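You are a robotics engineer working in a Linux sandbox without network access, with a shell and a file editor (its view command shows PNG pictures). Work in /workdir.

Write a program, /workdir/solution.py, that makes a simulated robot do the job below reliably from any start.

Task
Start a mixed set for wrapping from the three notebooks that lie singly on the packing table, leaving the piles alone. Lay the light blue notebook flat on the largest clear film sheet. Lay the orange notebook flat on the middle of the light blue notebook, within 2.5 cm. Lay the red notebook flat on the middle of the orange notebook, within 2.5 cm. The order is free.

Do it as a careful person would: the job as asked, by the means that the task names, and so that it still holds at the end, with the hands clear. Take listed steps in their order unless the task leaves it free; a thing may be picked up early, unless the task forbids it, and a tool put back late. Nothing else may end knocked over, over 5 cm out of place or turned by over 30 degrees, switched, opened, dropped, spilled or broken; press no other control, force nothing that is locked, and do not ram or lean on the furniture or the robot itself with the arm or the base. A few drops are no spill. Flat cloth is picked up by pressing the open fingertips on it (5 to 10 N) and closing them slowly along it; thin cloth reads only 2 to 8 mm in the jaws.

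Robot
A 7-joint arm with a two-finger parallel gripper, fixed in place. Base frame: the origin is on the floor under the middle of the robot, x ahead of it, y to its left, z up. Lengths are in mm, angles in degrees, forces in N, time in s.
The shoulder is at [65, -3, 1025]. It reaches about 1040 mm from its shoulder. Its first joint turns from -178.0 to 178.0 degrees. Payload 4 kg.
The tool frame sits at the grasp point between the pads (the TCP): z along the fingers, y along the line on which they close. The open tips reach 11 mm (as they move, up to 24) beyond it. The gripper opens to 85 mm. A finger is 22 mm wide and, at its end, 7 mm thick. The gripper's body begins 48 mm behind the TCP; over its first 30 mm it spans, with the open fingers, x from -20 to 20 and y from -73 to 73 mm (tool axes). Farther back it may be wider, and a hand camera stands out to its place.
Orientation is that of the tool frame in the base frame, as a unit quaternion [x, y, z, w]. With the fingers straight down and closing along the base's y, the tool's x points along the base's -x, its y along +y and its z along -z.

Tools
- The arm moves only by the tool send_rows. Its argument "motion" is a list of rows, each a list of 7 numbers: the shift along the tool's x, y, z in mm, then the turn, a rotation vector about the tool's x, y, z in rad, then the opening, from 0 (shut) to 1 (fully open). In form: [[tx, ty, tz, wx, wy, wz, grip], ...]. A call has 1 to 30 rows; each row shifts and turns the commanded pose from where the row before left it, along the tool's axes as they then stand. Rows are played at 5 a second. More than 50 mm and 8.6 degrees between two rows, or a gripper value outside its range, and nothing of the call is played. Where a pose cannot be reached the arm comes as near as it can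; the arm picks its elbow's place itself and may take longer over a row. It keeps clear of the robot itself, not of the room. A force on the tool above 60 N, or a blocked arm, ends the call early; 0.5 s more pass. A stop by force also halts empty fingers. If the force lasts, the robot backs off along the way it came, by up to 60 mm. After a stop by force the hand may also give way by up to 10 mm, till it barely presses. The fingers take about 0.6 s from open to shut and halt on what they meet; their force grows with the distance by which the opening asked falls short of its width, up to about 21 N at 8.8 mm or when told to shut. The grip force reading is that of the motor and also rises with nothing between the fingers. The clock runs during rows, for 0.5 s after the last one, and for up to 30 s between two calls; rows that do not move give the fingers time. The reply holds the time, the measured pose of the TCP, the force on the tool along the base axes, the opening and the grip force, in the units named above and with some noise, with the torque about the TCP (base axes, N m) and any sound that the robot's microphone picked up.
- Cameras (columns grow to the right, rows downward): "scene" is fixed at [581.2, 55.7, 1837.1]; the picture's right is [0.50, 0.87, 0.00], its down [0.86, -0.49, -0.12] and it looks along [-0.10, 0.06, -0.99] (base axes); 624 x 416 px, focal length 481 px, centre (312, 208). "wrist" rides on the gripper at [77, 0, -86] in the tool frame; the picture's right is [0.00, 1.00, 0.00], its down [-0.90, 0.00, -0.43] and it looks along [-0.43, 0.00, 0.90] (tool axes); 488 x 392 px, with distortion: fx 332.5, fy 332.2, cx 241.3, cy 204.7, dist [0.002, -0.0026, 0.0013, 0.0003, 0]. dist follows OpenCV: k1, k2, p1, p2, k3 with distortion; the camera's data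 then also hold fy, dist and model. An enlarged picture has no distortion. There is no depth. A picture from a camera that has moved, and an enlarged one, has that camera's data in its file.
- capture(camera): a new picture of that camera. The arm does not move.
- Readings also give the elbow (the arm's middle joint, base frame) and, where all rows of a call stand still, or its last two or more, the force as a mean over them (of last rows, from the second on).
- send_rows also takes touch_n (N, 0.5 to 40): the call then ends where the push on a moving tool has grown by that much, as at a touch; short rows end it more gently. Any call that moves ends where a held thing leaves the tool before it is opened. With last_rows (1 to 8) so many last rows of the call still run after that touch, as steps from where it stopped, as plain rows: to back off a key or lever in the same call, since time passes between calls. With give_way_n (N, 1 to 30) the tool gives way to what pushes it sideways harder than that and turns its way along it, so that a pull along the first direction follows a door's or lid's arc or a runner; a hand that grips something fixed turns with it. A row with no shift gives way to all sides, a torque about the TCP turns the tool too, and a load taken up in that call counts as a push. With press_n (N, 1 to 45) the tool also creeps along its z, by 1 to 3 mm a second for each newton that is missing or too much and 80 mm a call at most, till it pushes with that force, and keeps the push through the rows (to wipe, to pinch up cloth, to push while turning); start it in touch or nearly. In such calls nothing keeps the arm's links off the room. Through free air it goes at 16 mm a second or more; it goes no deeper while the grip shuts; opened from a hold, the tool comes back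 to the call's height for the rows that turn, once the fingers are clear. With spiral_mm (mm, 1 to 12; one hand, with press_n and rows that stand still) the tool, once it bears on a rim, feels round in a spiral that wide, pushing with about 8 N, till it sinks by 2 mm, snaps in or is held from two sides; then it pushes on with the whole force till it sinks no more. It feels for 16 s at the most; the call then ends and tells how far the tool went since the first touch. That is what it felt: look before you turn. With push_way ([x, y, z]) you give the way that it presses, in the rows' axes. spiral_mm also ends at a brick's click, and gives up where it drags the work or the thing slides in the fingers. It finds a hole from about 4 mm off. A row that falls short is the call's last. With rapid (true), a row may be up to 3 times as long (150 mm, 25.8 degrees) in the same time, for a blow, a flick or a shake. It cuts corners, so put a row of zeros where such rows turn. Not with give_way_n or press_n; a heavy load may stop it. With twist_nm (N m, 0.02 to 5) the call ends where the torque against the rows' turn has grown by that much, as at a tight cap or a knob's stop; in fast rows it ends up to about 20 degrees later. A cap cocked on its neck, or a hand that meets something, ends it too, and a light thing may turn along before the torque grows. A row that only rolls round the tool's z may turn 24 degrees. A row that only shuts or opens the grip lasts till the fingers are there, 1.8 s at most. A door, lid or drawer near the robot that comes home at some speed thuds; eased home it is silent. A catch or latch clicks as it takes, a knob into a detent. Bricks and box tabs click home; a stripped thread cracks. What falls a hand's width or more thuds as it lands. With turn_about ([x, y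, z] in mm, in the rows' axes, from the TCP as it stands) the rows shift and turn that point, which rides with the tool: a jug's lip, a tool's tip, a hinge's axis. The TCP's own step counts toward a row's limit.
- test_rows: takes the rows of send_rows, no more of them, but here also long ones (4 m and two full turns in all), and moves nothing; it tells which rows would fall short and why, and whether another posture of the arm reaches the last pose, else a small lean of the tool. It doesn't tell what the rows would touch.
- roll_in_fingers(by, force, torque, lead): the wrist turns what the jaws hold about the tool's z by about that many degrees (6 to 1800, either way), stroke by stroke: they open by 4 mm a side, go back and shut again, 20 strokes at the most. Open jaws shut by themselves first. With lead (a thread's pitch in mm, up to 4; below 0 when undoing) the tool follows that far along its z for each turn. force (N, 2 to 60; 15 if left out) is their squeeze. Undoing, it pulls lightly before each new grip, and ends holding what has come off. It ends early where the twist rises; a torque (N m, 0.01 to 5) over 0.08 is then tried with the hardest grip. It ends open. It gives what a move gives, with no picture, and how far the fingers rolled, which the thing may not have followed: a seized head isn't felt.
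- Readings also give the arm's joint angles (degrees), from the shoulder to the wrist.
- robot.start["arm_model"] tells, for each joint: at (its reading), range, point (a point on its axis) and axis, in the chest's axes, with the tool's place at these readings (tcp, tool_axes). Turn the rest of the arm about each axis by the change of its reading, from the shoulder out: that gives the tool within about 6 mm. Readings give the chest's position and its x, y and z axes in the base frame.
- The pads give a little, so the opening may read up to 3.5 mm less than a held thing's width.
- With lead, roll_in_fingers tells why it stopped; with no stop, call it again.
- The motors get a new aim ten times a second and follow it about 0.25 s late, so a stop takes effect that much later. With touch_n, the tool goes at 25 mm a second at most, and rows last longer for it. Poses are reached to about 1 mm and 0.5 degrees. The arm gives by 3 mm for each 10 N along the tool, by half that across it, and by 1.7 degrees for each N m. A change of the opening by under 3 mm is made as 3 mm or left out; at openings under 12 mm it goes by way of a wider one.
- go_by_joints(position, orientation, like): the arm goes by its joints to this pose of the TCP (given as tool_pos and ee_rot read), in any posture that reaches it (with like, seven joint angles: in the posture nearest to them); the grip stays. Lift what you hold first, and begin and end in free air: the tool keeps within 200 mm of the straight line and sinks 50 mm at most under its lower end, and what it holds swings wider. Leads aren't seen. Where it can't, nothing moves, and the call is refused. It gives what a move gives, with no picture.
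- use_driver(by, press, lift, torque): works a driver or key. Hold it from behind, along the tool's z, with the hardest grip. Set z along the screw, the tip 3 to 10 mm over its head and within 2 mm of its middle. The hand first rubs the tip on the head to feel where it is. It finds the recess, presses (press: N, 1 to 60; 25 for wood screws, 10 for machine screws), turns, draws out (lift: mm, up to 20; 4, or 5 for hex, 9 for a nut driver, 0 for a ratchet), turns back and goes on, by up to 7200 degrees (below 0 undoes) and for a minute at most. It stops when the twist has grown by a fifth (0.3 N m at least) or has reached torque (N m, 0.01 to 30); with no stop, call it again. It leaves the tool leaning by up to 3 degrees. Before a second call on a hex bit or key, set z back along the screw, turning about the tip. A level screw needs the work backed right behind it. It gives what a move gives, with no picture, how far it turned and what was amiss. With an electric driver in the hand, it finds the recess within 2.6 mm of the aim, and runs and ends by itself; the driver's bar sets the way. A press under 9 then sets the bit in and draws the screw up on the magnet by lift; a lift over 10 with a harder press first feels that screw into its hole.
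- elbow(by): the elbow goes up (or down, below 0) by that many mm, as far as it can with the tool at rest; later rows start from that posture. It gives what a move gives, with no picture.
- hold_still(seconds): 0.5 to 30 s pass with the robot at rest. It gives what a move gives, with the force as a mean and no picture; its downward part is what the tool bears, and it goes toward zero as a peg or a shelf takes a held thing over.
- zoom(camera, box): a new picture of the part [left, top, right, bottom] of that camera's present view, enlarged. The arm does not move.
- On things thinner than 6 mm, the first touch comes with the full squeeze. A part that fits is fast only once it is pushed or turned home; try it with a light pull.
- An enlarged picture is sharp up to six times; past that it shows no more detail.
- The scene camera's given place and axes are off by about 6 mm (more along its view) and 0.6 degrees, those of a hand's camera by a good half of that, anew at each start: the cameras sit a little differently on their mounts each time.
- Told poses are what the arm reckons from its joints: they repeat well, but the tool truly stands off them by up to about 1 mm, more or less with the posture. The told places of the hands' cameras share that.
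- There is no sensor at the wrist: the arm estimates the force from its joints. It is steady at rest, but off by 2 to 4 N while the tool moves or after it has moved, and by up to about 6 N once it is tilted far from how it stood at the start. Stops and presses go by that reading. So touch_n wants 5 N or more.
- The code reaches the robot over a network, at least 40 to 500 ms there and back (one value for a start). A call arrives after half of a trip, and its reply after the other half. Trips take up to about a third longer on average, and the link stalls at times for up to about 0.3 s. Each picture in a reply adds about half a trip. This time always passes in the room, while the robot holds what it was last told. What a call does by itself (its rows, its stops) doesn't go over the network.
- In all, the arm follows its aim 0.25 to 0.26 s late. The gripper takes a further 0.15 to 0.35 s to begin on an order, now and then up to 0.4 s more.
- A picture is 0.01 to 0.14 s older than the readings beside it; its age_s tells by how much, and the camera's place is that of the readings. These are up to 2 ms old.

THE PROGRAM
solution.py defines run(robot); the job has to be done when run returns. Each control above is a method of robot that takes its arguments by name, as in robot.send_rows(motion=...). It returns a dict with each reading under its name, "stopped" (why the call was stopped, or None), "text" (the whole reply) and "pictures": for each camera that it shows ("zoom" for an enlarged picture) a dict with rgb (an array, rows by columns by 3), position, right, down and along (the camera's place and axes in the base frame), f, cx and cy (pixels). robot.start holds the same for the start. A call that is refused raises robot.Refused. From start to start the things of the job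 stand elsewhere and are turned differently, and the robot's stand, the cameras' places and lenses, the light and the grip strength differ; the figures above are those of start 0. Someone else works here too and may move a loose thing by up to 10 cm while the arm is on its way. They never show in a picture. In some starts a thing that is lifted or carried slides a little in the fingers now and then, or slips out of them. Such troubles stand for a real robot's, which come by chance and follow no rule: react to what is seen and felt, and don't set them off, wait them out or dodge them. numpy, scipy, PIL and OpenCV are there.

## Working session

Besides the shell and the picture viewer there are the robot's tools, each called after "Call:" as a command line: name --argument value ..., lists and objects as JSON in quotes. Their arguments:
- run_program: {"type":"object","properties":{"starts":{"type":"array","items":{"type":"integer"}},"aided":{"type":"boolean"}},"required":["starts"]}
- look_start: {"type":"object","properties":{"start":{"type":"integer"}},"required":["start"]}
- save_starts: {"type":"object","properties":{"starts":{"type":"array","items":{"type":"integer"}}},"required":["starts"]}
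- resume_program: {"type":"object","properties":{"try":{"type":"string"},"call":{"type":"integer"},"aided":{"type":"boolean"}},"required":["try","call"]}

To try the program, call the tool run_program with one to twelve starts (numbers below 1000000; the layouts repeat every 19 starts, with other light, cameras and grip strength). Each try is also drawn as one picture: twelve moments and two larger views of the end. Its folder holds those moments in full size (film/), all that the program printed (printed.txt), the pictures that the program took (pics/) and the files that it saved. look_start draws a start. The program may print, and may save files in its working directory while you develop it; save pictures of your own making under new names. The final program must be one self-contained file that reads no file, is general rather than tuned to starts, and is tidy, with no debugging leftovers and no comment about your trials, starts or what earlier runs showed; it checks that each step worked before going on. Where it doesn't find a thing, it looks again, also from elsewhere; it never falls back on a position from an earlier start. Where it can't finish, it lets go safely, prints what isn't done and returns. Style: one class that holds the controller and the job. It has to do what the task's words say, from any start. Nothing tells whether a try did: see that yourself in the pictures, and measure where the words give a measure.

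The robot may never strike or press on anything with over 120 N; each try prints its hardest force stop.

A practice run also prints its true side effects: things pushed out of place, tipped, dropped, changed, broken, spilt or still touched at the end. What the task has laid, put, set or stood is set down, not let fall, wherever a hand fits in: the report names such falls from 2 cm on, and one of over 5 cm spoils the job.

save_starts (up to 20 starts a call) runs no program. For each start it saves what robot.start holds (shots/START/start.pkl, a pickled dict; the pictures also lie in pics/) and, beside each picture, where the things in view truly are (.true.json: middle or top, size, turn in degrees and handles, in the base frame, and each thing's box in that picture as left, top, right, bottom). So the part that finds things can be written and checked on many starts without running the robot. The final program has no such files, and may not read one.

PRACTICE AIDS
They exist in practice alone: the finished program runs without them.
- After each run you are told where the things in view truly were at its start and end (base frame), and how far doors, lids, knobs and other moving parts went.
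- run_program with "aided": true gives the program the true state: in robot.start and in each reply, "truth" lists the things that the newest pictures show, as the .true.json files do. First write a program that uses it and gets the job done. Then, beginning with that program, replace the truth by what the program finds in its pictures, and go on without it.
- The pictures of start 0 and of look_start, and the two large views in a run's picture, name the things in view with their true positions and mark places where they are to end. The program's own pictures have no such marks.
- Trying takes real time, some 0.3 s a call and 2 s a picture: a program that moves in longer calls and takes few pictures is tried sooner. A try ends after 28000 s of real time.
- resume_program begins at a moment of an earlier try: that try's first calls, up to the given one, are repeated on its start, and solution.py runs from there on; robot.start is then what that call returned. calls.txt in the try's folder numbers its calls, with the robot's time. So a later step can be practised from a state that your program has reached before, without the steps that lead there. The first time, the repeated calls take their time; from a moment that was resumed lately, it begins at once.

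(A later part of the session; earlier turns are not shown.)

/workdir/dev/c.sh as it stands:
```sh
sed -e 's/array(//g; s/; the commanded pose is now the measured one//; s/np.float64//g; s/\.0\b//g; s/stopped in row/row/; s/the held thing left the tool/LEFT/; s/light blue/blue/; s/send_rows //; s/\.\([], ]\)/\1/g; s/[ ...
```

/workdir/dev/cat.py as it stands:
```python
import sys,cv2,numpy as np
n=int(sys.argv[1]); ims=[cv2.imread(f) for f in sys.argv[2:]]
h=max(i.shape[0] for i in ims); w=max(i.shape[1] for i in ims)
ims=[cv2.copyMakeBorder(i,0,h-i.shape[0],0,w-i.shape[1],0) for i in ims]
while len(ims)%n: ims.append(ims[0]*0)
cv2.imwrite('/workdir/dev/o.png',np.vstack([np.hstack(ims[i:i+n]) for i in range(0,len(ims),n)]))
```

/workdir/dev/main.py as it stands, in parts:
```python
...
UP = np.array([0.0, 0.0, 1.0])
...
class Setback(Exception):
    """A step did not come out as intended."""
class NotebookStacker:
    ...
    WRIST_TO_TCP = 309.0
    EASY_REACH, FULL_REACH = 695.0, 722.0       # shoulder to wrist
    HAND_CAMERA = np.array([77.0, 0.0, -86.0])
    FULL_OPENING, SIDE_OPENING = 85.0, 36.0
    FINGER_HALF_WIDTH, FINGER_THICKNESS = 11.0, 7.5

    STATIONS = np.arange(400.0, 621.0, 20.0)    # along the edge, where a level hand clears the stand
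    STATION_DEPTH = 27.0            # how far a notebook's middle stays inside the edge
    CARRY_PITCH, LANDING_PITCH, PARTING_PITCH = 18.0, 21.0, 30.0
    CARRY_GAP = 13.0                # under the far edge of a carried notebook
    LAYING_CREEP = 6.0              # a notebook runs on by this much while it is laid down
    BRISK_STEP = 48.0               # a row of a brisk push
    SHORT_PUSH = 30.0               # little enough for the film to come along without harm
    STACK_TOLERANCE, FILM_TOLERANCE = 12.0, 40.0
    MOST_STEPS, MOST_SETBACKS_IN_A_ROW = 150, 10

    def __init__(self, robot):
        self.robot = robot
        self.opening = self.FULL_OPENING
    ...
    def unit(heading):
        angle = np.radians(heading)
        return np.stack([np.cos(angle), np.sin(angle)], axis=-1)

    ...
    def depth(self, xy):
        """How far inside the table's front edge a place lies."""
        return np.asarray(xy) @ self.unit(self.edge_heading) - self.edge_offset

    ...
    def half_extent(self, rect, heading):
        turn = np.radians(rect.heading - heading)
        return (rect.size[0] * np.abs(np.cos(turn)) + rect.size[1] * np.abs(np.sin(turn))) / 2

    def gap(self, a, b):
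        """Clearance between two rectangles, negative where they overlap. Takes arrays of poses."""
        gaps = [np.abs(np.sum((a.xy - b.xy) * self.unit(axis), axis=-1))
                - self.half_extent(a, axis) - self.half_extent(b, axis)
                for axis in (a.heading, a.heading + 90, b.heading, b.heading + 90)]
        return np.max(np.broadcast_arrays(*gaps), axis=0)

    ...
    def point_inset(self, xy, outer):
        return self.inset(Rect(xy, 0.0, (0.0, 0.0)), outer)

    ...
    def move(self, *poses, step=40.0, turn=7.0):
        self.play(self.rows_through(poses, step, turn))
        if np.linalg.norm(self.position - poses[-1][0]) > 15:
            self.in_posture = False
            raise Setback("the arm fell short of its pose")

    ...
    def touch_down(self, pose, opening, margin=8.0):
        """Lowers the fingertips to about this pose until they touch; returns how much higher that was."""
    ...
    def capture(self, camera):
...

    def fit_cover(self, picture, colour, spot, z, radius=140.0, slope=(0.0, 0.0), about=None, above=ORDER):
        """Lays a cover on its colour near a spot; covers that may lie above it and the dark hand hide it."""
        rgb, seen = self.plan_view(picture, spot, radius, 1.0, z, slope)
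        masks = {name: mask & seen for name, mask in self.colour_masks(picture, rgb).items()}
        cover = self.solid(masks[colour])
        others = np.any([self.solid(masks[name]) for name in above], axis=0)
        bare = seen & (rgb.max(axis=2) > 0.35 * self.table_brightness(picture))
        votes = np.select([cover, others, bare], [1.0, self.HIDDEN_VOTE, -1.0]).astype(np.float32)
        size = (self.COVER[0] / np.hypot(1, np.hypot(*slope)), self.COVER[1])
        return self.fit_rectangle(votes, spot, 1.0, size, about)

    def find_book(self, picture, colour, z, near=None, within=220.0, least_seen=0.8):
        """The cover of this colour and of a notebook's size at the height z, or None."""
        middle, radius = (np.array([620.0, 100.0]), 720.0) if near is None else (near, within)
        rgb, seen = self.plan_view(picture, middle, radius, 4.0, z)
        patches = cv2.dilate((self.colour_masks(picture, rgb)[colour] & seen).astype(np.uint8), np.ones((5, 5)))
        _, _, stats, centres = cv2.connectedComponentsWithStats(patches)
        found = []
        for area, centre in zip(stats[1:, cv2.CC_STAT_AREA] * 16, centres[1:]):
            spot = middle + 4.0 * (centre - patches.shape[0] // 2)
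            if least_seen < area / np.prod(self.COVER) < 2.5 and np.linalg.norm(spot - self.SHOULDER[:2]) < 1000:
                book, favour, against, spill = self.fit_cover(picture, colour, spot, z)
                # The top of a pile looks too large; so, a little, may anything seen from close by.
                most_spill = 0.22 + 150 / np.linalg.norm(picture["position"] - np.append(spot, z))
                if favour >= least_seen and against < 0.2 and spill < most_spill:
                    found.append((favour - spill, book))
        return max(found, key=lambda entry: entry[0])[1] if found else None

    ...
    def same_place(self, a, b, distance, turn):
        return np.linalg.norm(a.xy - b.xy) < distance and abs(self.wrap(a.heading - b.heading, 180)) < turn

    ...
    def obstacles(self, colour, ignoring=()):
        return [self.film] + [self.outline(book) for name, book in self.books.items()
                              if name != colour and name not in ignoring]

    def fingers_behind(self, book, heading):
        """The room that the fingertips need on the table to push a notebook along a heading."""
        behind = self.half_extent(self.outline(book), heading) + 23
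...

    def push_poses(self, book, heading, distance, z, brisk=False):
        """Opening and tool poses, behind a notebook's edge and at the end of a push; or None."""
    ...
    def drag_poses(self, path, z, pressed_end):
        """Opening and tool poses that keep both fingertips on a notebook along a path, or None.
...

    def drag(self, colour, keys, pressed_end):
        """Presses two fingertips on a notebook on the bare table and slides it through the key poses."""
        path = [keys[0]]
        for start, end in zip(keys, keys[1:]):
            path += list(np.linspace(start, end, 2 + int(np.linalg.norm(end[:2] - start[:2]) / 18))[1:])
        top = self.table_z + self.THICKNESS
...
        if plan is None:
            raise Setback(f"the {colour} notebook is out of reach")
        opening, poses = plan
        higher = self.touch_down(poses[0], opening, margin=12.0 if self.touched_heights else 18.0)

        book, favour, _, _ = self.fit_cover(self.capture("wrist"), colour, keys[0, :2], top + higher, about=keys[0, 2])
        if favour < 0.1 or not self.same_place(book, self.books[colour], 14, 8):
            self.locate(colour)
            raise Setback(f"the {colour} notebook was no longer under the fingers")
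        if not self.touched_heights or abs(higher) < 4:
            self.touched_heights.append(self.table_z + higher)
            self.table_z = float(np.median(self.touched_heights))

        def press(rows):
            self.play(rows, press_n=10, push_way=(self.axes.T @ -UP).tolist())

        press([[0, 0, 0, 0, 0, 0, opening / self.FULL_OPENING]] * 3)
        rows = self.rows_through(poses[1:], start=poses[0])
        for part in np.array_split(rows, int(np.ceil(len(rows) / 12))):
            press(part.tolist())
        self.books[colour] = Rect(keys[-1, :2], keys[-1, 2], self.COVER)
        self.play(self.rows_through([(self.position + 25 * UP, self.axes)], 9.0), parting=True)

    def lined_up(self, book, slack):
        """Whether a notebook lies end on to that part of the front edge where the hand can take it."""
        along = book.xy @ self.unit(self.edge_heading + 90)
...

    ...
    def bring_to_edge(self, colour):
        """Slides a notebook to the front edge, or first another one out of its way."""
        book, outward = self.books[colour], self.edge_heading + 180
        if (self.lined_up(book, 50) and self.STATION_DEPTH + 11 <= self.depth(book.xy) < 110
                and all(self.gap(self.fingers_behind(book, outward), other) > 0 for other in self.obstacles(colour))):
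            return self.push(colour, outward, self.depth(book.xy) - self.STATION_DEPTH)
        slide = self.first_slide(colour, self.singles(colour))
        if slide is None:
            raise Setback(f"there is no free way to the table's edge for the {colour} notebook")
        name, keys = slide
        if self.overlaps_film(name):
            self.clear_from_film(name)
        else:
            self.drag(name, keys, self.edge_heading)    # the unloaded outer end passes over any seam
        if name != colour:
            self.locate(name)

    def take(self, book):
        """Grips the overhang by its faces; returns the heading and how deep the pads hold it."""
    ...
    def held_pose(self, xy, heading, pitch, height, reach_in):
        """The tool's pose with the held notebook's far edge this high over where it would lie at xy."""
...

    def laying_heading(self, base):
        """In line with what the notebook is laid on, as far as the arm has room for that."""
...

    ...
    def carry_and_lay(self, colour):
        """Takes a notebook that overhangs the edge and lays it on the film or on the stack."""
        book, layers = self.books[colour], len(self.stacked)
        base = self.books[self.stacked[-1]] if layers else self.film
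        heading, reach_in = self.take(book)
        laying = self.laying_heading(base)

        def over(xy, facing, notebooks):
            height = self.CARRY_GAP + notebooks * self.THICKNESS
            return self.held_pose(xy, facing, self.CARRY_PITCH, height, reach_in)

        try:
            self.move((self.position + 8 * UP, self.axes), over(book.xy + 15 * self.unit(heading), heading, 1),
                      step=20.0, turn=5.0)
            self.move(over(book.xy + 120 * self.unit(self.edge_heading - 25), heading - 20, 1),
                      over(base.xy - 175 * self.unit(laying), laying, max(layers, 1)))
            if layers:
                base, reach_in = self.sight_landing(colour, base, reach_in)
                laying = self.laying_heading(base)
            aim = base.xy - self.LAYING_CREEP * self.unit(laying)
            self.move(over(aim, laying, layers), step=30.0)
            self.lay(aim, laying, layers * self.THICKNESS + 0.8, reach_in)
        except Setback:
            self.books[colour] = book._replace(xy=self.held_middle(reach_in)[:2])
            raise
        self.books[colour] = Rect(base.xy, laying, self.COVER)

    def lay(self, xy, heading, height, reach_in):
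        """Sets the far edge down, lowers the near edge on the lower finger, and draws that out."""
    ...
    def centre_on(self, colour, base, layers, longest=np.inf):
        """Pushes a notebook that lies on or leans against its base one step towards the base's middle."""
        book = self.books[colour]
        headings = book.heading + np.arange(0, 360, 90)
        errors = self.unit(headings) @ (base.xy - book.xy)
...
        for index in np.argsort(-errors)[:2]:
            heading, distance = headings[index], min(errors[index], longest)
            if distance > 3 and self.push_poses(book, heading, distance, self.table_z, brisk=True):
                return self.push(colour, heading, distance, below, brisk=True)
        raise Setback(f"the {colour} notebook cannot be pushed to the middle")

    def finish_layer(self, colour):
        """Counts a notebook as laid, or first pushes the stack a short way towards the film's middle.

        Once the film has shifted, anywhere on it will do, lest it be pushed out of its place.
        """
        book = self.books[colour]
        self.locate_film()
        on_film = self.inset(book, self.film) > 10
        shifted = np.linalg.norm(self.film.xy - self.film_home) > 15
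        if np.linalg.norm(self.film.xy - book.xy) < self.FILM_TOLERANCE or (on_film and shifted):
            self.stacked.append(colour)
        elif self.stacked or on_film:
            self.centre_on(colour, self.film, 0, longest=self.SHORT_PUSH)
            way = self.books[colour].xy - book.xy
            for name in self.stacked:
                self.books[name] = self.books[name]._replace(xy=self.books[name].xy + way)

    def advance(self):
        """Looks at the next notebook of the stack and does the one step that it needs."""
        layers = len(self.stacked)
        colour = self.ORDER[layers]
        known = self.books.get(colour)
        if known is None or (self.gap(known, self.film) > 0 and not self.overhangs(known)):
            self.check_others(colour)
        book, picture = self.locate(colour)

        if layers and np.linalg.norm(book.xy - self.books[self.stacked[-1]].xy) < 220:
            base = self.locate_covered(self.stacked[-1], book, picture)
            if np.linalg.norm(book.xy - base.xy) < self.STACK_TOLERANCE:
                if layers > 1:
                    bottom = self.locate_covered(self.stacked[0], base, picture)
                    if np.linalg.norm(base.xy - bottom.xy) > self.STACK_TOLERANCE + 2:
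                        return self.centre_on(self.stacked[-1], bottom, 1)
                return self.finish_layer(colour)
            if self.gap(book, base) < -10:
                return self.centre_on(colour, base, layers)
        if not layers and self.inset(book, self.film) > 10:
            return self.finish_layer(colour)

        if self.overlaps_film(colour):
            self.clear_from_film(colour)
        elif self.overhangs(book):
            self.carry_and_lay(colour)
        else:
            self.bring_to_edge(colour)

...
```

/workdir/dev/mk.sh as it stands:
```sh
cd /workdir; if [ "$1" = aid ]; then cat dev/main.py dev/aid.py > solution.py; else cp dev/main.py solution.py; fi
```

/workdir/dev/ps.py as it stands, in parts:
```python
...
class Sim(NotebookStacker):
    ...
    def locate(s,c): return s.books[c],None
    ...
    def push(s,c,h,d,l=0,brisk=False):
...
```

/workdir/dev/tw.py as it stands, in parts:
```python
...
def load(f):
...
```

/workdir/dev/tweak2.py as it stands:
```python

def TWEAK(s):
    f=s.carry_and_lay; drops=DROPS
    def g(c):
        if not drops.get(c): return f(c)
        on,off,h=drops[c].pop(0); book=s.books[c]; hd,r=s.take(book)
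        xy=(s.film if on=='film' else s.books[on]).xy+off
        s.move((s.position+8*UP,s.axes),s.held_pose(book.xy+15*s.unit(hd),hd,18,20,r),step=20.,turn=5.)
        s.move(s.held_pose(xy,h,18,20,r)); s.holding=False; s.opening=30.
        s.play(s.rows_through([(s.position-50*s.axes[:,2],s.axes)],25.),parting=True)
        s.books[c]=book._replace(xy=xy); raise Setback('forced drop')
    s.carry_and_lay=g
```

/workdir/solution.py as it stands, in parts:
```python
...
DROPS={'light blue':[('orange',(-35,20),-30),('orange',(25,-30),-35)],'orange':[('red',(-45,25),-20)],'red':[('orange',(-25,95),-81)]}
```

Call:
run_program --starts '[133,139,145]' --aided true

```text
start 133: the program ran to its end; ended at 581 s after 330 calls; force stops 0; side effects: none; picture: runs/035_start133/film.png
truly, at the start (base frame, mm): light blue notebook middle [562.0, 105.0, 763.0], turned 170.0 degrees; wrapping film middle [625.0, -208.0, 760.0], its own corners [[422.0, -28.0, 760.0], [487.0, -442.0, 760.0], [828.0, -389.0, 760.0], [763.0, 26.0, 760.0]], 100% lying open; orange notebook middle [662.0, 342.0, 764.0], turned -90.0 degrees; red notebook middle [645.0, 590.0, 764.0], turned -90.0 degrees; cover of the light blue notebook middle [558.0, 106.0, 767.0], turned to -0.0 degrees (shut 0.0, open 170.0)
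truly, at the end (base frame, mm): light blue notebook middle [636.0, -209.0, 764.0], turned 10.0 degrees; wrapping film middle [626.0, -214.0, 760.0], its own corners [[426.0, -31.0, 760.0], [485.0, -447.0, 760.0], [827.0, -398.0, 760.0], [767.0, 18.0, 760.0]], 100% lying open; orange notebook middle [640.0, -207.0, 771.0], turned -170.0 degrees; red notebook middle [639.0, -203.0, 778.0], turned -169.0 degrees
truly, parts that move: cover of the light blue notebook turns from 0 (shut) to 170 (open) degrees: -0 at the start, -0 to -0 on the way, -0 at the end; tape roll turns from 0 (shut) to 360 (open) degrees: -0 at the start, -0 to -0 on the way, -0 at the end
setback: forced drop
setback: the light blue notebook was no longer under the fingers
setback: forced drop
setback: the notebook left the fingers
setback: the arm fell short of its pose
setback: forced drop
The notebooks are stacked on the film.

start 139: the program ran to its end; ended at 188 s after 122 calls; force stops 0; side effects: none; picture: runs/035_start139/film.png
truly, at the start (base frame, mm): light blue notebook middle [461.0, 360.0, 763.0], turned 20.0 degrees; wrapping film middle [625.0, -158.0, 760.0], its own corners [[422.0, 22.0, 760.0], [487.0, -392.0, 760.0], [828.0, -339.0, 760.0], [763.0, 76.0, 760.0]], 100% lying open; orange notebook middle [685.0, 273.0, 764.0], turned -90.0 degrees; red notebook middle [655.0, 607.0, 764.0], turned -90.0 degrees; tape roll middle [773.0, -465.0, 846.0], turned to -0.0 degrees (shut 0.0, open 360.0); tape dispenser middle [724.0, -471.0, 828.0], turned -82.0 degrees
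truly, at the end (base frame, mm): light blue notebook middle [635.0, 301.0, 770.0], turned 61.0 degrees; wrapping film middle [625.0, -158.0, 760.0], its own corners [[422.0, 22.0, 760.0], [487.0, -392.0, 760.0], [828.0, -339.0, 760.0], [763.0, 76.0, 760.0]], 100% lying open; orange notebook middle [685.0, 273.0, 764.0], turned -90.0 degrees; red notebook middle [655.0, 607.0, 764.0], turned -90.0 degrees; cover of the light blue notebook middle [637.0, 305.0, 774.0], turned to -0.0 degrees (shut 0.0, open 170.0)
truly, parts that move: tape roll turns from 0 (shut) to 360 (open) degrees: -0 at the start, -0 to -0 on the way, -0 at the end; cover of the light blue notebook turns from 0 (shut) to 170 (open) degrees: -0 at the start, -0 to -0 on the way, -0 at the end
setback: forced drop
setback: the light blue notebook was no longer under the fingers
setback: the light blue notebook was no longer under the fingers
setback: the light blue notebook was no longer under the fingers
setback: the light blue notebook was no longer under the fingers
setback: the light blue notebook was no longer under the fingers
setback: the light blue notebook was no longer under the fingers
setback: the light blue notebook was no longer under the fingers
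setback: the light blue notebook was no longer under the fingers
setback: the light blue notebook was no longer under the fingers
Not laid in place: light blue, orange, red

start 145: the program ran to its end; ended at 590 s after 314 calls; force stops 0; side effects: none; picture: runs/035_start145/film.png
truly, at the start (base frame, mm): light blue notebook middle [661.0, 229.0, 763.0], turned 149.0 degrees; wrapping film middle [625.0, -208.0, 760.0], its own corners [[422.0, -28.0, 760.0], [487.0, -442.0, 760.0], [828.0, -389.0, 760.0], [763.0, 26.0, 760.0]], 100% lying open; orange notebook middle [472.0, 500.0, 764.0], turned -90.0 degrees; red notebook middle [568.0, 649.0, 764.0], turned -90.0 degrees
truly, at the end (base frame, mm): light blue notebook middle [624.0, -211.0, 764.0], turned 9.0 degrees; wrapping film middle [625.0, -208.0, 760.0], its own corners [[422.0, -27.0, 760.0], [487.0, -442.0, 760.0], [828.0, -388.0, 760.0], [763.0, 26.0, 760.0]], 100% lying open; orange notebook middle [628.0, -205.0, 771.0], turned -171.0 degrees; red notebook middle [627.0, -203.0, 778.0], turned -171.0 degrees
truly, parts that move: cover of the light blue notebook turns from 0 (shut) to 170 (open) degrees: -0 at the start, -0 to -0 on the way, -0 at the end; tape roll turns from 0 (shut) to 360 (open) degrees: -0 at the start, -0 to -0 on the way, -0 at the end
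setback: stopped in row 2: the held thing left the tool; the commanded pose is now the measured one
setback: the arm fell short of its pose
setback: the arm fell short of its pose
setback: the arm fell short of its pose
setback: forced drop
setback: the orange notebook has been moved on the stack
The notebooks are stacked on the film.
```

```bash
cd /workdir; sh dev/c.sh runs/035_start139/log.txt | cut -c1-130 | sed -n 10,18p; echo; sh dev/c.sh runs/035_start145/log.txt | grep -v "touch_down\|locate_film" | cut -c1-200 | sed -n 6,50p; ls runs/035_start139/pics/*wrist.png | tail -3; P=($(ls runs/035_start139/pics/*wrist.png | tail -2)); python dev/cat.py 2 ${P[0]} ${P[1]}
```

```text
59 take -2 31 7.3 102.9 84.4 16.6 86.6 74.3 76.2 -76.8
69 locate blue 634 305 151 632 300 770 61 0
75 touch_down 766.2 lean 0 w 46
80 locate blue 635 305 151 632 300 770 61 0
80 drag FAILED Setbackthe blue notebook was no longer under the fingers
82 locate blue 634 305 151 632 300 770 61 0
89 touch_down 766 lean 0 w 46
93 locate blue 634 305 151 632 300 770 61 0
93 drag FAILED Setbackthe blue notebook was no longer under the fingers

47 locate orange 685 512 1 679 513 764 -90 0
51 locate blue 666 231 60 661 229 763 149 0
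61 STOP row 2: LEFT 692.4 271.6 789.7 46.1 0.4 1.6 0.2
62 drag FAILED Setbackrow 2: LEFT
66 locate blue 662 239 58 658 237 763 148 0
82 drag blue 662 239 58 540 351 29 417 464 0 46 760
86 locate blue 422 441 3 417 435 763 93 0
98 take 3 34 7.2 100.3 82.9 12 96.9 84 77.8 -88.5
99 TEXT 0 0 1 69.4 97 10.1 2.7 61.5 92.5 -11
103 in hand -6 -1 58 expected z 64 yaw 0 7.2
112 lay 634 520 -27 71.7 91.7 10.3 9.1 49 90.4 -12.7
123 locate blue 639 521 153 630 516 770 63 0
138 drag blue 639 521 153 480 454 180 417 464 180 35 760
143 locate blue 433 473 177 427 466 763 87 0
155 push blue 180 16
158 locate blue 422 469 0 416 463 763 90 0
169 take 0 34 7.2 102.8 84.2 16.9 88.6 77.2 74.8 -79.2
171 TEXT 0 0 1 64.6 96.9 13.8 2.5 57.9 91.1 -10.3
175 in hand -6 -1 59 expected z 64 yaw -1 7.2
184 lay 681 478 -30 66.9 90.4 7.7 12.2 52.1 88.1 -13.5
194 locate blue 651 496 151 643 490 770 60 5
210 drag blue 651 496 151 480 454 173 417 464 180 35 760
214 locate blue 427 471 168 420 465 768 78 8
226 drag blue 427 471 168 422 457 174 417 444 180 46 760
229 locate blue 419 445 0 414 438 767 90 5
242 take 0 35 7.2 103.4 84.6 16.8 92.6 77.4 75.5 -83.9
251 in hand -6 -0 58 expected z 62 yaw 0 7.2
261 lay 631 -209 -82 30.1 64 22.2 86.4 49.2 55.9 -46.7
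265 locate blue 633 -214 98 624 -210 764 8 0
278 locate orange 514 528 1 509 527 764 -89 0
290 drag orange 514 528 1 466 506 1 417 484 0 42 760.1
294 locate orange 420 485 1 415 484 764 -89 0
304 take 1 36 7.2 98.8 84 11.5 85.5 81.3 80.1 -77.7
306 TEXT 0 0 1 81.5 96 5.8 4.9 65.4 91.9 -12.2
310 in hand -1 -1 57 expected z 64 yaw 0 7.2
320 lay 519 629 -15 82.5 94.1 1 3.8 58.5 92.3 -10.5
330 locate orange 518 631 166 516 629 771 -105 0
346 drag orange 518 631 166 480 454 177 417 464 180 35 760.1
350 locate orange 434 502 141 431 500 764 -129 0
364 drag orange 434 502 141 480 484 161 417 464 180 46 760
368 locate orange 422 462 -1 418 461 764 -91 0
380 take -1 33 7.2 103.6 84.4 18.2 88.3 74.5 73.9 -78.3
386 sight_landing 633 -214 33 -> 631 -214 33 624 -210 764 8 0
389 in hand -1 1 60 expected z 65 yaw 0 7.2
397 lay 630 -208 -82 31.1 64 23.6 85.3 47 56.8 -44.9
runs/035_start139/pics/135_wrist.png
runs/035_start139/pics/139_wrist.png
runs/035_start139/pics/143_wrist.png
```

View /workdir/dev/o.png

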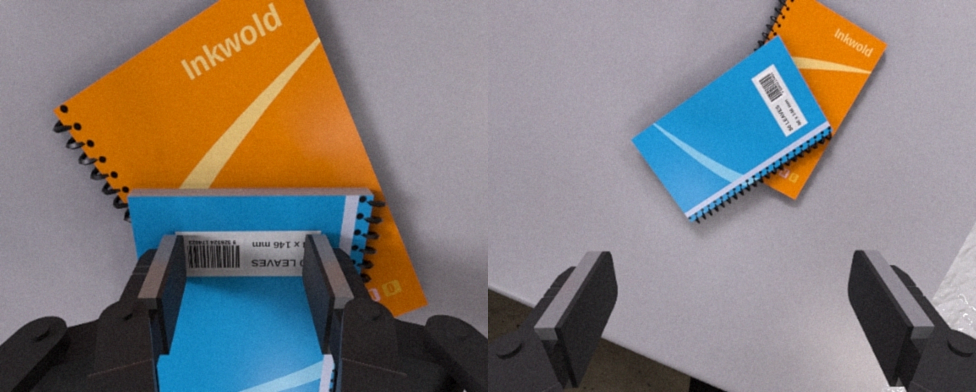

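```bash
cd /workdir && python - <<'E'
s=open('dev/main.py').read()
def rep(a,b):
    global s
    assert s.count(a)==1,a
    s=s.replace(a,b)
rep('''about=None, above=ORDER):
        """Lays a cover on its colour near a spot; covers that may lie above it and the dark hand hide it."""''','''about=None, above=()):
        """Lays a cover on its colour near a spot; the dark hand and the covers named in above may hide it."""''')
rep('''self.fit_cover(picture, colour, spot, z)
''','''self.fit_cover(picture, colour, spot, z, above=self.ORDER)
''')
rep('''        top = self.table_z + self.THICKNESS
        plan = self.drag_poses(np.array(path), top, pressed_end)
        if plan is None:
            raise Setback(f"the {colour} notebook is out of reach")
        opening, poses = plan
        higher = self.touch_down(poses[0], opening, margin=12.0 if self.touched_heights else 18.0)

        book, favour, _, _ = self.fit_cover(self.capture("wrist"), colour, keys[0, :2], top + higher, about=keys[0, 2])
        if favour < 0.1 or not self.same_place(book, self.books[colour], 14, 8):
            self.locate(colour)
            raise Setback(f"the {colour} notebook was no longer under the fingers")
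        if not self.touched_heights or abs(higher) < 4:
            self.touched_heights.append(self.table_z + higher)
            self.table_z = float(np.median(self.touched_heights))
''','''        plan = self.drag_poses(np.array(path), self.table_z + self.THICKNESS, pressed_end)
        if plan is None:
            raise Setback(f"the {colour} notebook is out of reach")
        opening, poses = plan
        self.touch_cover(colour, poses[0], opening)
''')
rep('''    def drag(self, colour, keys, pressed_end):
''','''    def touch_cover(self, colour, pose, opening):
        """Sets the fingertips on a notebook, makes sure that it is still there, and learns the table's height."""
        book, margin = self.books[colour], 12.0 if self.touched_heights else 18.0
        higher = self.touch_down(pose, opening, margin)
        top = self.table_z + self.THICKNESS + higher
        seen, favour, _, _ = self.fit_cover(self.capture("wrist"), colour, book.xy, top, about=book.heading)
        if favour < 0.1 or not self.same_place(seen, book, 14, 8):
            if not self.same_place(self.locate(colour)[0], book, 8, 5):
                raise Setback(f"the {colour} notebook was no longer under the fingers")
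            self.touch_down(pose, opening, margin)
        elif not self.touched_heights or abs(higher) < 4:
            self.touched_heights.append(self.table_z + higher)
            self.table_z = float(np.median(self.touched_heights))

    def drag(self, colour, keys, pressed_end):
''')
rep('''        if (self.lined_up(book, 50) and self.STATION_DEPTH + 11 <= self.depth(book.xy) < 110
                and all(self.gap(self.fingers_behind(book, outward), other) > 0 for other in self.obstacles(colour))):
            return self.push(colour, outward, self.depth(book.xy) - self.STATION_DEPTH)
''','''        rest = self.depth(book.xy) - self.STATION_DEPTH
        if (self.lined_up(book, 50) and 11 <= rest < 83 and self.push_poses(book, outward, rest, self.table_z)
                and all(self.gap(self.fingers_behind(book, outward), other) > 0 for other in self.obstacles(colour))):
            return self.push(colour, outward, rest)
''')
open('dev/main.py','w').write(s)
E
awk 'length>120{print FILENAME": "FNR": "length}' dev/main.py
timeout 560 python dev/ps.py 100 300 5 | cut -c1-600
sh dev/mk.sh aid; cat dev/tweak2.py >> solution.py; echo "DROPS={'light blue':[('orange',(-35,20),-30),('orange',(-10,-20),-35)],'orange':[('film',(-40,215),-75)],'red':[('orange',(-25,95),-81)]}" >> solution.py
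```

```text
ok 200 of 200 max steps 17 max t 5 warn 0
```

Call:
run_program --starts '[139,135,140]' --aided true

```text
start 139: the program ran to its end; ended at 519 s after 283 calls; force stops 0; side effects: none; picture: runs/036_start139/film.png
truly, at the start (base frame, mm): light blue notebook middle [461.0, 360.0, 763.0], turned 20.0 degrees; wrapping film middle [625.0, -158.0, 760.0], its own corners [[422.0, 22.0, 760.0], [487.0, -392.0, 760.0], [828.0, -339.0, 760.0], [763.0, 76.0, 760.0]], 100% lying open; orange notebook middle [685.0, 273.0, 764.0], turned -90.0 degrees; red notebook middle [655.0, 607.0, 764.0], turned -90.0 degrees; tape roll middle [773.0, -465.0, 846.0], turned to -0.0 degrees (shut 0.0, open 360.0); tape dispenser middle [724.0, -471.0, 828.0], turned -82.0 degrees
truly, at the end (base frame, mm): light blue notebook middle [658.0, -180.0, 764.0], turned 14.0 degrees; wrapping film middle [630.0, -202.0, 760.0], its own corners [[424.0, -25.0, 760.0], [496.0, -439.0, 760.0], [836.0, -380.0, 760.0], [764.0, 34.0, 760.0]], 100% lying open; orange notebook middle [663.0, -174.0, 771.0], turned -166.0 degrees; red notebook middle [662.0, -172.0, 778.0], turned -165.0 degrees
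truly, parts that move: tape roll turns from 0 (shut) to 360 (open) degrees: -0 at the start, -0 to -0 on the way, -0 at the end; cover of the light blue notebook turns from 0 (shut) to 170 (open) degrees: -0 at the start, -0 to -0 on the way, -0 at the end
setback: the notebook left the fingers
setback: forced drop
setback: forced drop
setback: forced drop
The notebooks are stacked on the film.

start 135: the program ran to its end; ended at 651 s after 485 calls; force stops 0; side effects: wrap film was pushed out of place; picture: runs/036_start135/film.png
truly, at the start (base frame, mm): light blue notebook middle [677.0, 90.0, 763.0], turned -142.0 degrees; wrapping film middle [675.0, -158.0, 760.0], its own corners [[472.0, 22.0, 760.0], [537.0, -393.0, 760.0], [878.0, -339.0, 760.0], [813.0, 76.0, 760.0]], 100% lying open; orange notebook middle [625.0, 308.0, 764.0], turned -90.0 degrees; red notebook middle [522.0, 559.0, 764.0], turned -90.0 degrees; cover of the light blue notebook middle [674.0, 87.0, 767.0], turned to -0.0 degrees (shut 0.0, open 170.0)
truly, at the end (base frame, mm): light blue notebook middle [703.0, -182.0, 763.0], turned -160.0 degrees; wrapping film middle [688.0, -316.0, 779.0], its own corners [[514.0, -223.0, 760.0], [546.0, -485.0, 760.0], [873.0, -397.0, 760.0], [829.0, -171.0, 760.0]], 57% lying open; orange notebook middle [582.0, 489.0, 764.0], turned -102.0 degrees; red notebook middle [527.0, 597.0, 764.0], turned -94.0 degrees; strip of tape middle [687.0, -483.0, 854.0], turned -82.0 degrees; tape roll middle [823.0, -465.0, 846.0], turned to -0.0 degrees (shut 0.0, open 360.0); tape dispenser middle [774.0, -471.0, 828.0], turned -82.0 degrees; wrapped pack of notebooks middle [1006.0, -363.0, 941.0], turned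 -84.0 degrees; cover of the light blue notebook middle [699.0, -184.0, 767.0], turned to -0.0 degrees (shut 0.0, open 170.0)
truly, parts that move: cover of the light blue notebook turns from 0 (shut) to 170 (open) degrees: -0 at the start, -0 to -0 on the way, -0 at the end; tape roll turns from 0 (shut) to 360 (open) degrees: -0 at the start, -0 to -0 on the way, -0 at the end
setback: forced drop
setback: forced drop
setback: the large film sheet was not found
setback: the large film sheet was not found
setback: the large film sheet was not found
setback: the large film sheet was not found
setback: the large film sheet was not found
setback: the large film sheet was not found
setback: the large film sheet was not found
setback: the large film sheet was not found
setback: the large film sheet was not found
setback: the large film sheet was not found
Not laid in place: light blue, orange, red

start 140: the program ran to its end; ended at 564 s after 321 calls; force stops 0; side effects: wrap film was pushed out of place; picture: runs/036_start140/film.png
truly, at the start (base frame, mm): light blue notebook middle [631.0, 142.0, 763.0], turned -172.0 degrees; wrapping film middle [625.0, -208.0, 760.0], its own corners [[422.0, -28.0, 760.0], [487.0, -442.0, 760.0], [828.0, -389.0, 760.0], [763.0, 26.0, 760.0]], 100% lying open; orange notebook middle [454.0, 306.0, 764.0], turned -90.0 degrees; red notebook middle [637.0, 405.0, 764.0], turned -90.0 degrees; cover of the light blue notebook middle [627.0, 141.0, 767.0], turned to -0.0 degrees (shut 0.0, open 170.0)
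truly, at the end (base frame, mm): light blue notebook middle [649.0, -319.0, 764.0], turned -149.0 degrees; wrapping film middle [633.0, -263.0, 760.0], its own corners [[412.0, -108.0, 760.0], [523.0, -511.0, 760.0], [856.0, -420.0, 760.0], [743.0, -15.0, 760.0]], 100% lying open; orange notebook middle [656.0, -332.0, 771.0], turned -148.0 degrees; red notebook middle [652.0, -337.0, 778.0], turned -173.0 degrees
truly, parts that move: cover of the light blue notebook turns from 0 (shut) to 170 (open) degrees: -0 at the start, -0 to -0 on the way, -0 at the end; tape roll turns from 0 (shut) to 360 (open) degrees: -0 at the start, -0 to -0 on the way, -0 at the end
setback: forced drop
setback: forced drop
setback: forced drop
setback: the notebook left the fingers
setback: forced drop
The notebooks are stacked on the film.
```

```bash
cd /workdir; for s in 139 135 140; do echo == $s; sh dev/c.sh runs/036_start$s/log.txt | grep -v "touch_down\|take\|in hand\|FAILED Setbackthe large\|sight_l\|TEXT" | cut -c1-90 | awk '{k=$0; sub(/^[0-9]+ /,"",k); if(!(k in seen)){seen[k]=1; print}}' > dev/l$s.txt; done; sed -n 4,22p dev/l139.txt; echo ...; sed -n '12,32p' dev/l135.txt; echo ...; grep -n locate_film dev/l140.txt | cut -c1-70; grep -n locate_film dev/l139.txt | cut -c1-70
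```

```text
== 139
== 135
== 140
23 locate red 656 606 0 655 607 764 -90 0
27 locate blue 466 363 110 461 360 763 20 0
43 drag blue 466 363 110 507 454 145 413 464 180 46 759
47 locate blue 417 464 -1 417 458 763 89 0
61 STOP row 6: LEFT 545.4 355.8 825 0 -1.1 -1.4 -0.3
70 locate blue 579 384 170 577 378 763 80 0
81 STOP row 2: LEFT 461.7 463.6 792.7 46.5 -0.6 -1 -2.6
82 drag blue 579 384 170 477 454 176 413 464 180 46 758.9
86 locate blue 416 465 0 415 460 763 90 0
109 locate blue 650 267 142 648 263 770 52 0
126 drag blue 650 267 142 477 394 171 414 444 180 46 758.9
129 locate blue 428 445 -1 427 439 763 89 0
140 push blue 180 14
144 locate blue 414 443 0 414 438 763 90 0
170 lay 624 -155 -81 33.5 64.4 18.4 83.6 47.9 62.4 -48.2
174 locate blue 662 -180 105 658 -180 764 15 0
177 locate_film 629 -206 99.5 630 -203 760
185 locate orange 778 205 44 774 207 764 -47 0
203 drag orange 778 205 44 596 334 22 413 464 0 46 758.8
...
72 drag orange 627 310 0 735 396 0 735 396 0 42 759.6
75 locate orange 734 395 0 732 393 764 -90 0
91 drag blue 626 156 129 544 280 155 462 404 180 46 759.6
94 locate blue 467 406 -1 466 403 763 -91 0
113 locate blue 668 437 152 670 434 770 -118 0
125 drag blue 668 437 152 525 365 180 462 404 180 42 759.6
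128 locate blue 472 405 0 470 404 767 -90 5
147 locate orange 583 419 17 582 418 764 -74 0
150 locate blue 685 403 144 686 401 769 -126 4
167 drag blue 685 403 144 587 185 162 462 404 180 42 759.6
169 locate blue 459 420 155 460 417 763 -115 0
184 STOP row 3: LEFT 509.3 403.7 798.3 46.5 -0.2 -0.6 -1.3
185 drag blue 459 420 155 527 185 161 462 404 180 46 759.6
188 locate blue 466 405 0 466 402 763 -90 0
210 lay 680 -151 -80 27 68.1 11.4 69.9 51.7 70.2 -43
214 locate blue 705 -182 110 703 -182 763 -160 0
261 locate blue 706 -182 110 703 -182 763 -160 0
351 locate blue 706 -181 110 703 -182 763 -160 0
563 locate blue 705 -181 110 703 -182 763 -160 0
...
2:14 locate_film 621 -212 98.5 625 -208 760
23:204 locate_film 621 -212 98.5 625 -209 760
29:270 locate_film 622 -217 98.5 625 -208 760
38:337 locate_film 622 -217 98.5 625 -210 760
42:358 locate_film 621 -212 98.5 625 -210 760
51:435 locate_film 622 -217 98.5 626 -210 760
75:564 locate_film 628 -265 105 633 -263 760
2:14 locate_film 625 -161 99 625 -158 760
20:177 locate_film 629 -206 99.5 630 -203 760
26:231 locate_film 631 -207 100 630 -203 760
59:518 locate_film 629 -206 99.5 630 -202 760
```

View /workdir/runs/036_start135/film.png

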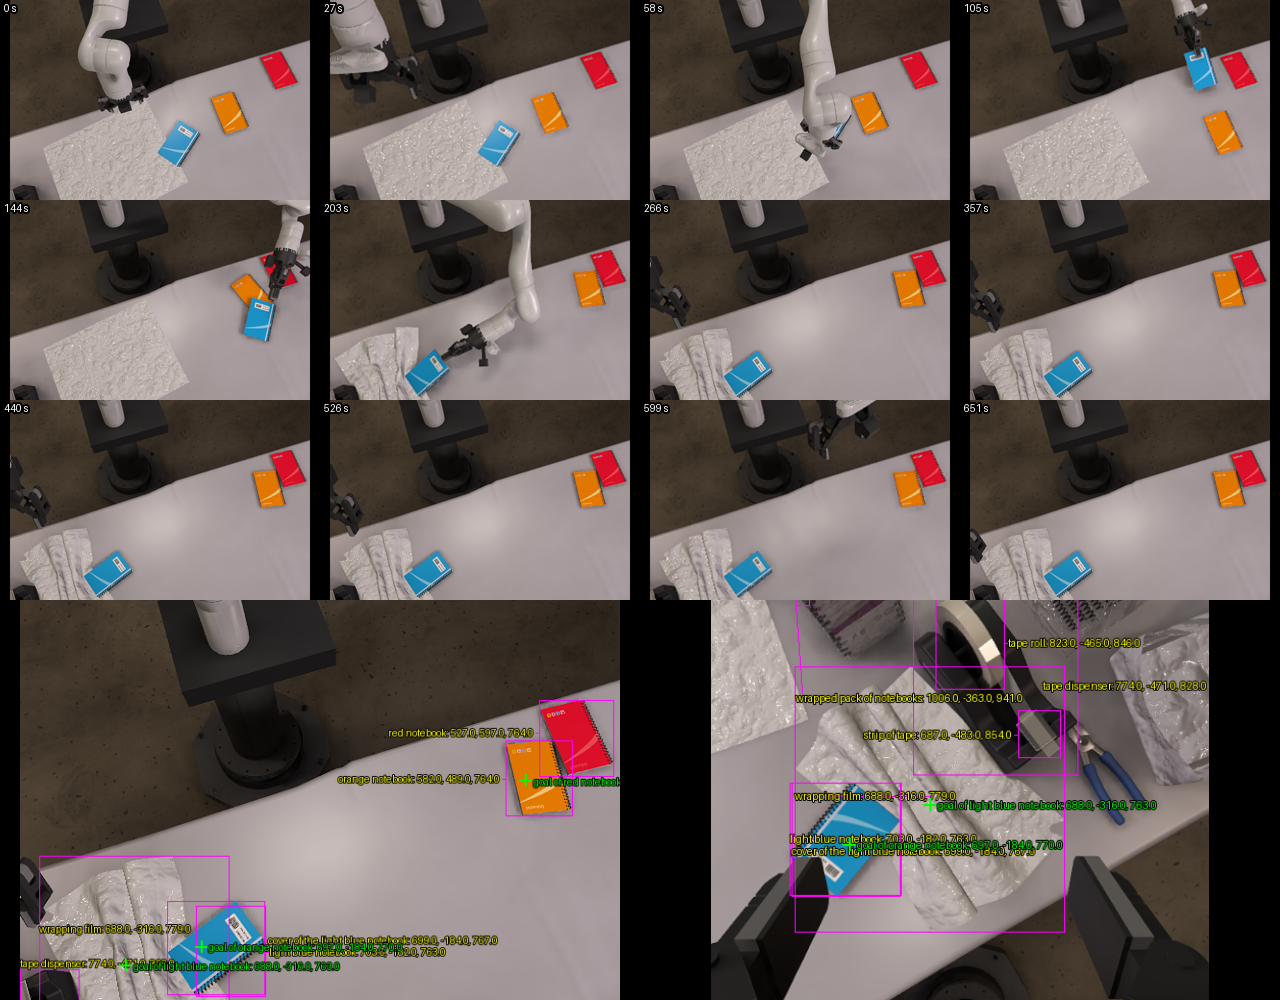

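```bash
cd /workdir && for s in 139 135; do sh dev/c.sh runs/036_start$s/log.txt | grep -B1 -A1 "in hand" | cut -c1-100; done; sh dev/c.sh runs/036_start140/log.txt | grep -v "touch_down" | cut -c1-100 | tail -28; echo; cat runs/0[23]*/log.txt | sh dev/c.sh | grep "in hand" | awk '{printf "%d,%d,%d,%d ", $4,$5,$6-$9,$11}' | tr ' ' '\n' | awk -F, '($3>9||$3<-9||$1>9||$1<-9||$2>2||$2<-2||$4>3||$4<-3){printf "%s  ",$0} END{print "n=",NR}'
```

```text
154 take 0 36 7.3 102.4 83.7 14.4 93.4 78.8 76.4 -84.1
162 in hand 28 -1 87 expected z 62 yaw 5 7.3
170 lay 624 -155 -81 33.5 64.4 18.4 83.6 47.9 62.4 -48.2
--
329 sight_landing 663 -178 37 -> 663 -180 37 658 -180 764 15 0
332 in hand 1 -1 60 expected z 61 yaw 0 7.3
341 lay 661 -174 -75 31.7 62.8 19.2 86.7 54.4 55.8 -47.8
--
498 sight_landing 662 -174 28 -> 662 -177 28 663 -175 771 -166 0
501 in hand 1 1 69 expected z 69 yaw 0 7.3
511 lay 660 -171 -75 30.8 61.8 17.1 86.7 55.7 57.8 -48.3
196 take 0 33 7.1 93.5 83.3 10.8 100.1 88.9 79.3 -92.9
203 in hand 16 -2 96 expected z 64 yaw 10 7.1
210 lay 680 -151 -80 27 68.1 11.4 69.9 51.7 70.2 -43
432 locate_covered blue 627 -222 105 633 -220 764 -165 0
435 locate_film 622 -217 98.5 626 -210 760
440 locate red 638 395 0 637 405 764 -90 0
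454 drag red 638 395 0 526 428 0 414 460 0 42 759.2
458 locate red 481 443 0 479 453 764 -90 0
470 push red 180 67
473 locate red 416 444 -1 414 454 764 -90 0
483 take -1 35 7.2 100 83.4 11.8 91.3 79.2 79.3 -82.4
494 locate red 592 -98 98 599 -93 772 -172 6
494 locate_covered orange 627 -221 104 634 -217 771 -165 0
505 push red 278 127 0
509 locate red 607 -235 96 613 -228 777 -173 10
509 locate_covered orange 641 -304 110 649 -300 771 -159 0
521 push red 276 73 0
525 locate red 611 -315 97 618 -312 778 -173 0
525 locate_covered orange 658 -351 122 665 -348 771 -147 0
533 push red 367 42 2
536 locate red 646 -310 97 654 -308 778 -173 0
536 locate_covered orange 659 -351 122 665 -348 771 -147 0
544 push red 277 43 2
548 locate red 653 -355 98 661 -353 778 -172 0
548 locate_covered orange 659 -353 122 665 -349 771 -147 0
548 locate_covered blue 650 -337 121 656 -331 764 -149 0
557 push orange 122 18 1
560 locate red 645 -339 97 652 -337 778 -173 0
560 locate_covered orange 650 -336 121 656 -332 771 -148 0
560 locate_covered blue 650 -336 121 649 -319 764 -149 0
564 locate_film 628 -265 105 633 -263 760

3,0,17,0  3,0,12,-2  -1,0,14,0  -5,-1,11,0  2,-1,12,0  -1,0,10,0  -2,0,11,1  16,-2,32,10  28,-1,25,5  10,0,-2,0  n= 152
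```

```bash
cd /workdir && ls runs/036_start139/film; awk '$2>128 && $2<172' runs/036_start139/calls.txt | tr '\n' ';'; echo; awk '$2>186 && $2<212' runs/036_start135/calls.txt | tr '\n' ';'; python - <<'E'
import glob,json
for d,a,b in(('036_start139',85,125),('036_start135',135,165)):
  print()
  for f in sorted(glob.glob(f'/workdir/runs/{d}/pics/*.json')):
    j=json.load(open(f)); n=int(f.split('/')[-1][:3])
    if a<n<b: print(f.split('/')[-1][:5],[round(v) for v in j['position']],end=' | ')
E
```

```text
00_0s.png
01_23s.png
02_58s.png
03_82s.png
04_119s.png
05_148s.png
06_200s.png
07_248s.png
08_329s.png
09_389s.png
10_483s.png
11_519s.png
66 128.9 s send_rows;67 129.2 s capture;68 131.8 s send_rows;69 133.2 s send_rows;70 135.9 s send_rows;71 136.8 s send_rows;72 137.8 s send_rows;73 139.2 s send_rows;74 140.2 s send_rows;75 141.7 s send_rows;76 143.9 s send_rows;77 144.2 s capture;78 147.7 s send_rows;79 149.4 s send_rows;80 152.4 s send_rows;81 154.2 s send_rows;82 156.0 s send_rows;83 159.4 s send_rows;84 161.5 s send_rows;85 161.8 s capture;86 163.4 s send_rows;87 165.0 s send_rows;88 167.0 s send_rows;89 170.2 s send_rows;90 171.7 s send_rows;
125 187.5 s send_rows;126 187.6 s capture;127 190.7 s send_rows;128 192.1 s send_rows;129 194.7 s send_rows;130 196.2 s send_rows;131 197.8 s send_rows;132 200.8 s send_rows;133 202.6 s send_rows;134 202.6 s capture;135 203.8 s send_rows;136 205.4 s send_rows;137 207.2 s send_rows;138 210.2 s send_rows;139 211.3 s send_rows;
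096_w [425, 460, 1058] | 106_w [678, -10, 844] | 115_w [645, -166, 1058] | 117_w [622, -159, 1349] | 118_s [629, 122, 1832] | 120_w [705, 280, 1060] | 122_w [795, 212, 1057] | 
140_w [572, 366, 875] | 149_w [475, 417, 1059] | 159_w [734, -3, 846] | 
```

```bash
cd /workdir && python dev/cat.py 3 runs/036_start139/pics/096_wrist.png runs/036_start139/film/05_148s.png runs/036_start139/pics/106_wrist.png runs/036_start135/pics/149_wrist.png runs/036_start135/film/05_*.png runs/036_start135/pics/159_wrist.png && python -c "
import cv2; i=cv2.imread('/workdir/dev/o.png'); cv2.imwrite('/workdir/dev/o.png',cv2.resize(i,None,fx=.75,fy=.75,interpolation=cv2.INTER_AREA))"
```

```text
(no output)
```

View /workdir/dev/o.png

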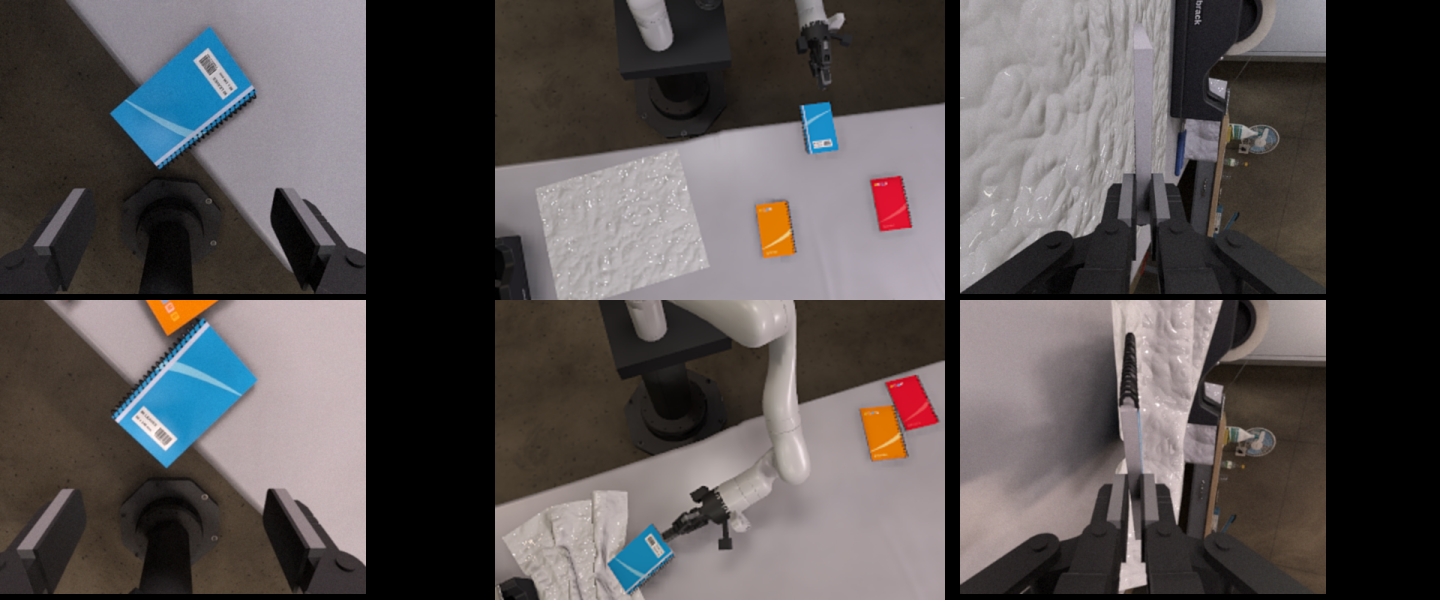

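```bash
cd /workdir; python - <<'E'
s=open('dev/main.py').read()
def rep(a,b):
    global s
    assert s.count(a)==1,a
    s=s.replace(a,b)
rep('''PARTING_PITCH = 18.0, 21.0, 30.0''','''PARTING_PITCH = 14.0, 21.0, 30.0''')
rep('''    CARRY_GAP = 13.0                # under the far edge of a carried notebook
''','''    CARRY_GAP = 24.0                # under a carried notebook's far edge, which sinks if it slides in the grip
''')
rep('''                      over(base.xy - 175 * self.unit(laying), laying, max(layers, 1)))
''','''                      over(base.xy - 175 * self.unit(laying), laying, layers))
''')
rep('''        """Pushes a notebook that lies on or leans against its base one step towards the base's middle."""
''','''        """Pushes a notebook that lies flat on its base one step towards the base's middle."""
''')
rep('''        below = layers if self.point_inset(book.xy, base) > 0 else 0
''','')
rep('''self.push(colour, heading, distance, below, brisk=True)''','''self.push(colour, heading, distance, layers, brisk=True)''')
rep('''    def finish_layer(self, colour):
''','''    def push_off_stack(self, colour, base, layers):
        """Pushes a notebook that leans on the stack down from it; pushed up, it would shove the stack."""
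        book, distances, pushes = self.books[colour], np.arange(10.0, 250.0, 5.0), []
        for heading in book.heading + np.arange(0, 360, 90):
            ends = book._replace(xy=book.xy + distances[:, None] * self.unit(heading))
            distance = distances[np.argmax(self.gap(ends, base) > 12)]
            from_above = self.point_inset(book.xy - self.half_extent(book, heading) * self.unit(heading), base) > -15
            if self.push_poses(book, heading, distance, self.table_z, brisk=True):
                pushes.append((distance + 100 * (not from_above), heading, distance))
        if not pushes:
            raise Setback(f"the {colour} notebook cannot be pushed off the stack")
        self.push(colour, *min(pushes)[1:], layers, brisk=True)

    def finish_layer(self, colour):
''')
rep('''            if self.gap(book, base) < -10:
                return self.centre_on(colour, base, layers)
''','''            if self.point_inset(book.xy, base) > 12:
                return self.centre_on(colour, base, layers)
            if self.gap(book, base) < -6:
                return self.push_off_stack(colour, base, layers)
''')
open('dev/main.py','w').write(s)
E
awk 'length>120{print FILENAME": "FNR": "length}' dev/main.py
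timeout 560 python dev/ps.py 100 300 5 | cut -c1-700
cat > dev/tweak2.py <<'E'

def TWEAK(s):
    f=s.carry_and_lay; drops=DROPS[int(abs(s.position[0])+abs(s.position[1]))%len(DROPS)]; print(drops)
    def g(c):
        if not drops.get(c): return f(c)
        a,l,dh=drops[c].pop(0); book=s.books[c]; hd,r=s.take(book); base=s.books[s.stacked[-1]]; h=s.laying_heading(base); n=len(s.stacked)
        xy=base.xy-a*s.unit(h)+l*s.unit(h+90); h+=dh
        s.move((s.position+8*UP,s.axes),s.held_pose(book.xy+15*s.unit(hd),hd,14,31,r),step=20.,turn=5.)
        s.move(s.held_pose(book.xy+120*s.unit(-25),hd-20,14,31,r),s.held_pose(xy,h,14,24+7*n,r)); s.lay(xy,h,n*7.2+.8,r)
        s.books[c]=book._replace(xy=xy); raise Setback('forced drop')
    s.carry_and_lay=g
E
sh dev/mk.sh aid; cat dev/tweak2.py >> solution.py; echo "DROPS=[{'orange':[(115,-10,5)],'red':[(85,8,0)]},{'orange':[(80,5,0)],'red':[(125,-15,10)]},{'orange':[(62,10,-8)],'red':[(58,-6,6),(140,0,0)]}]" >> solution.py
```

```text
ok 200 of 200 max steps 28 max t 5 warn 0
```

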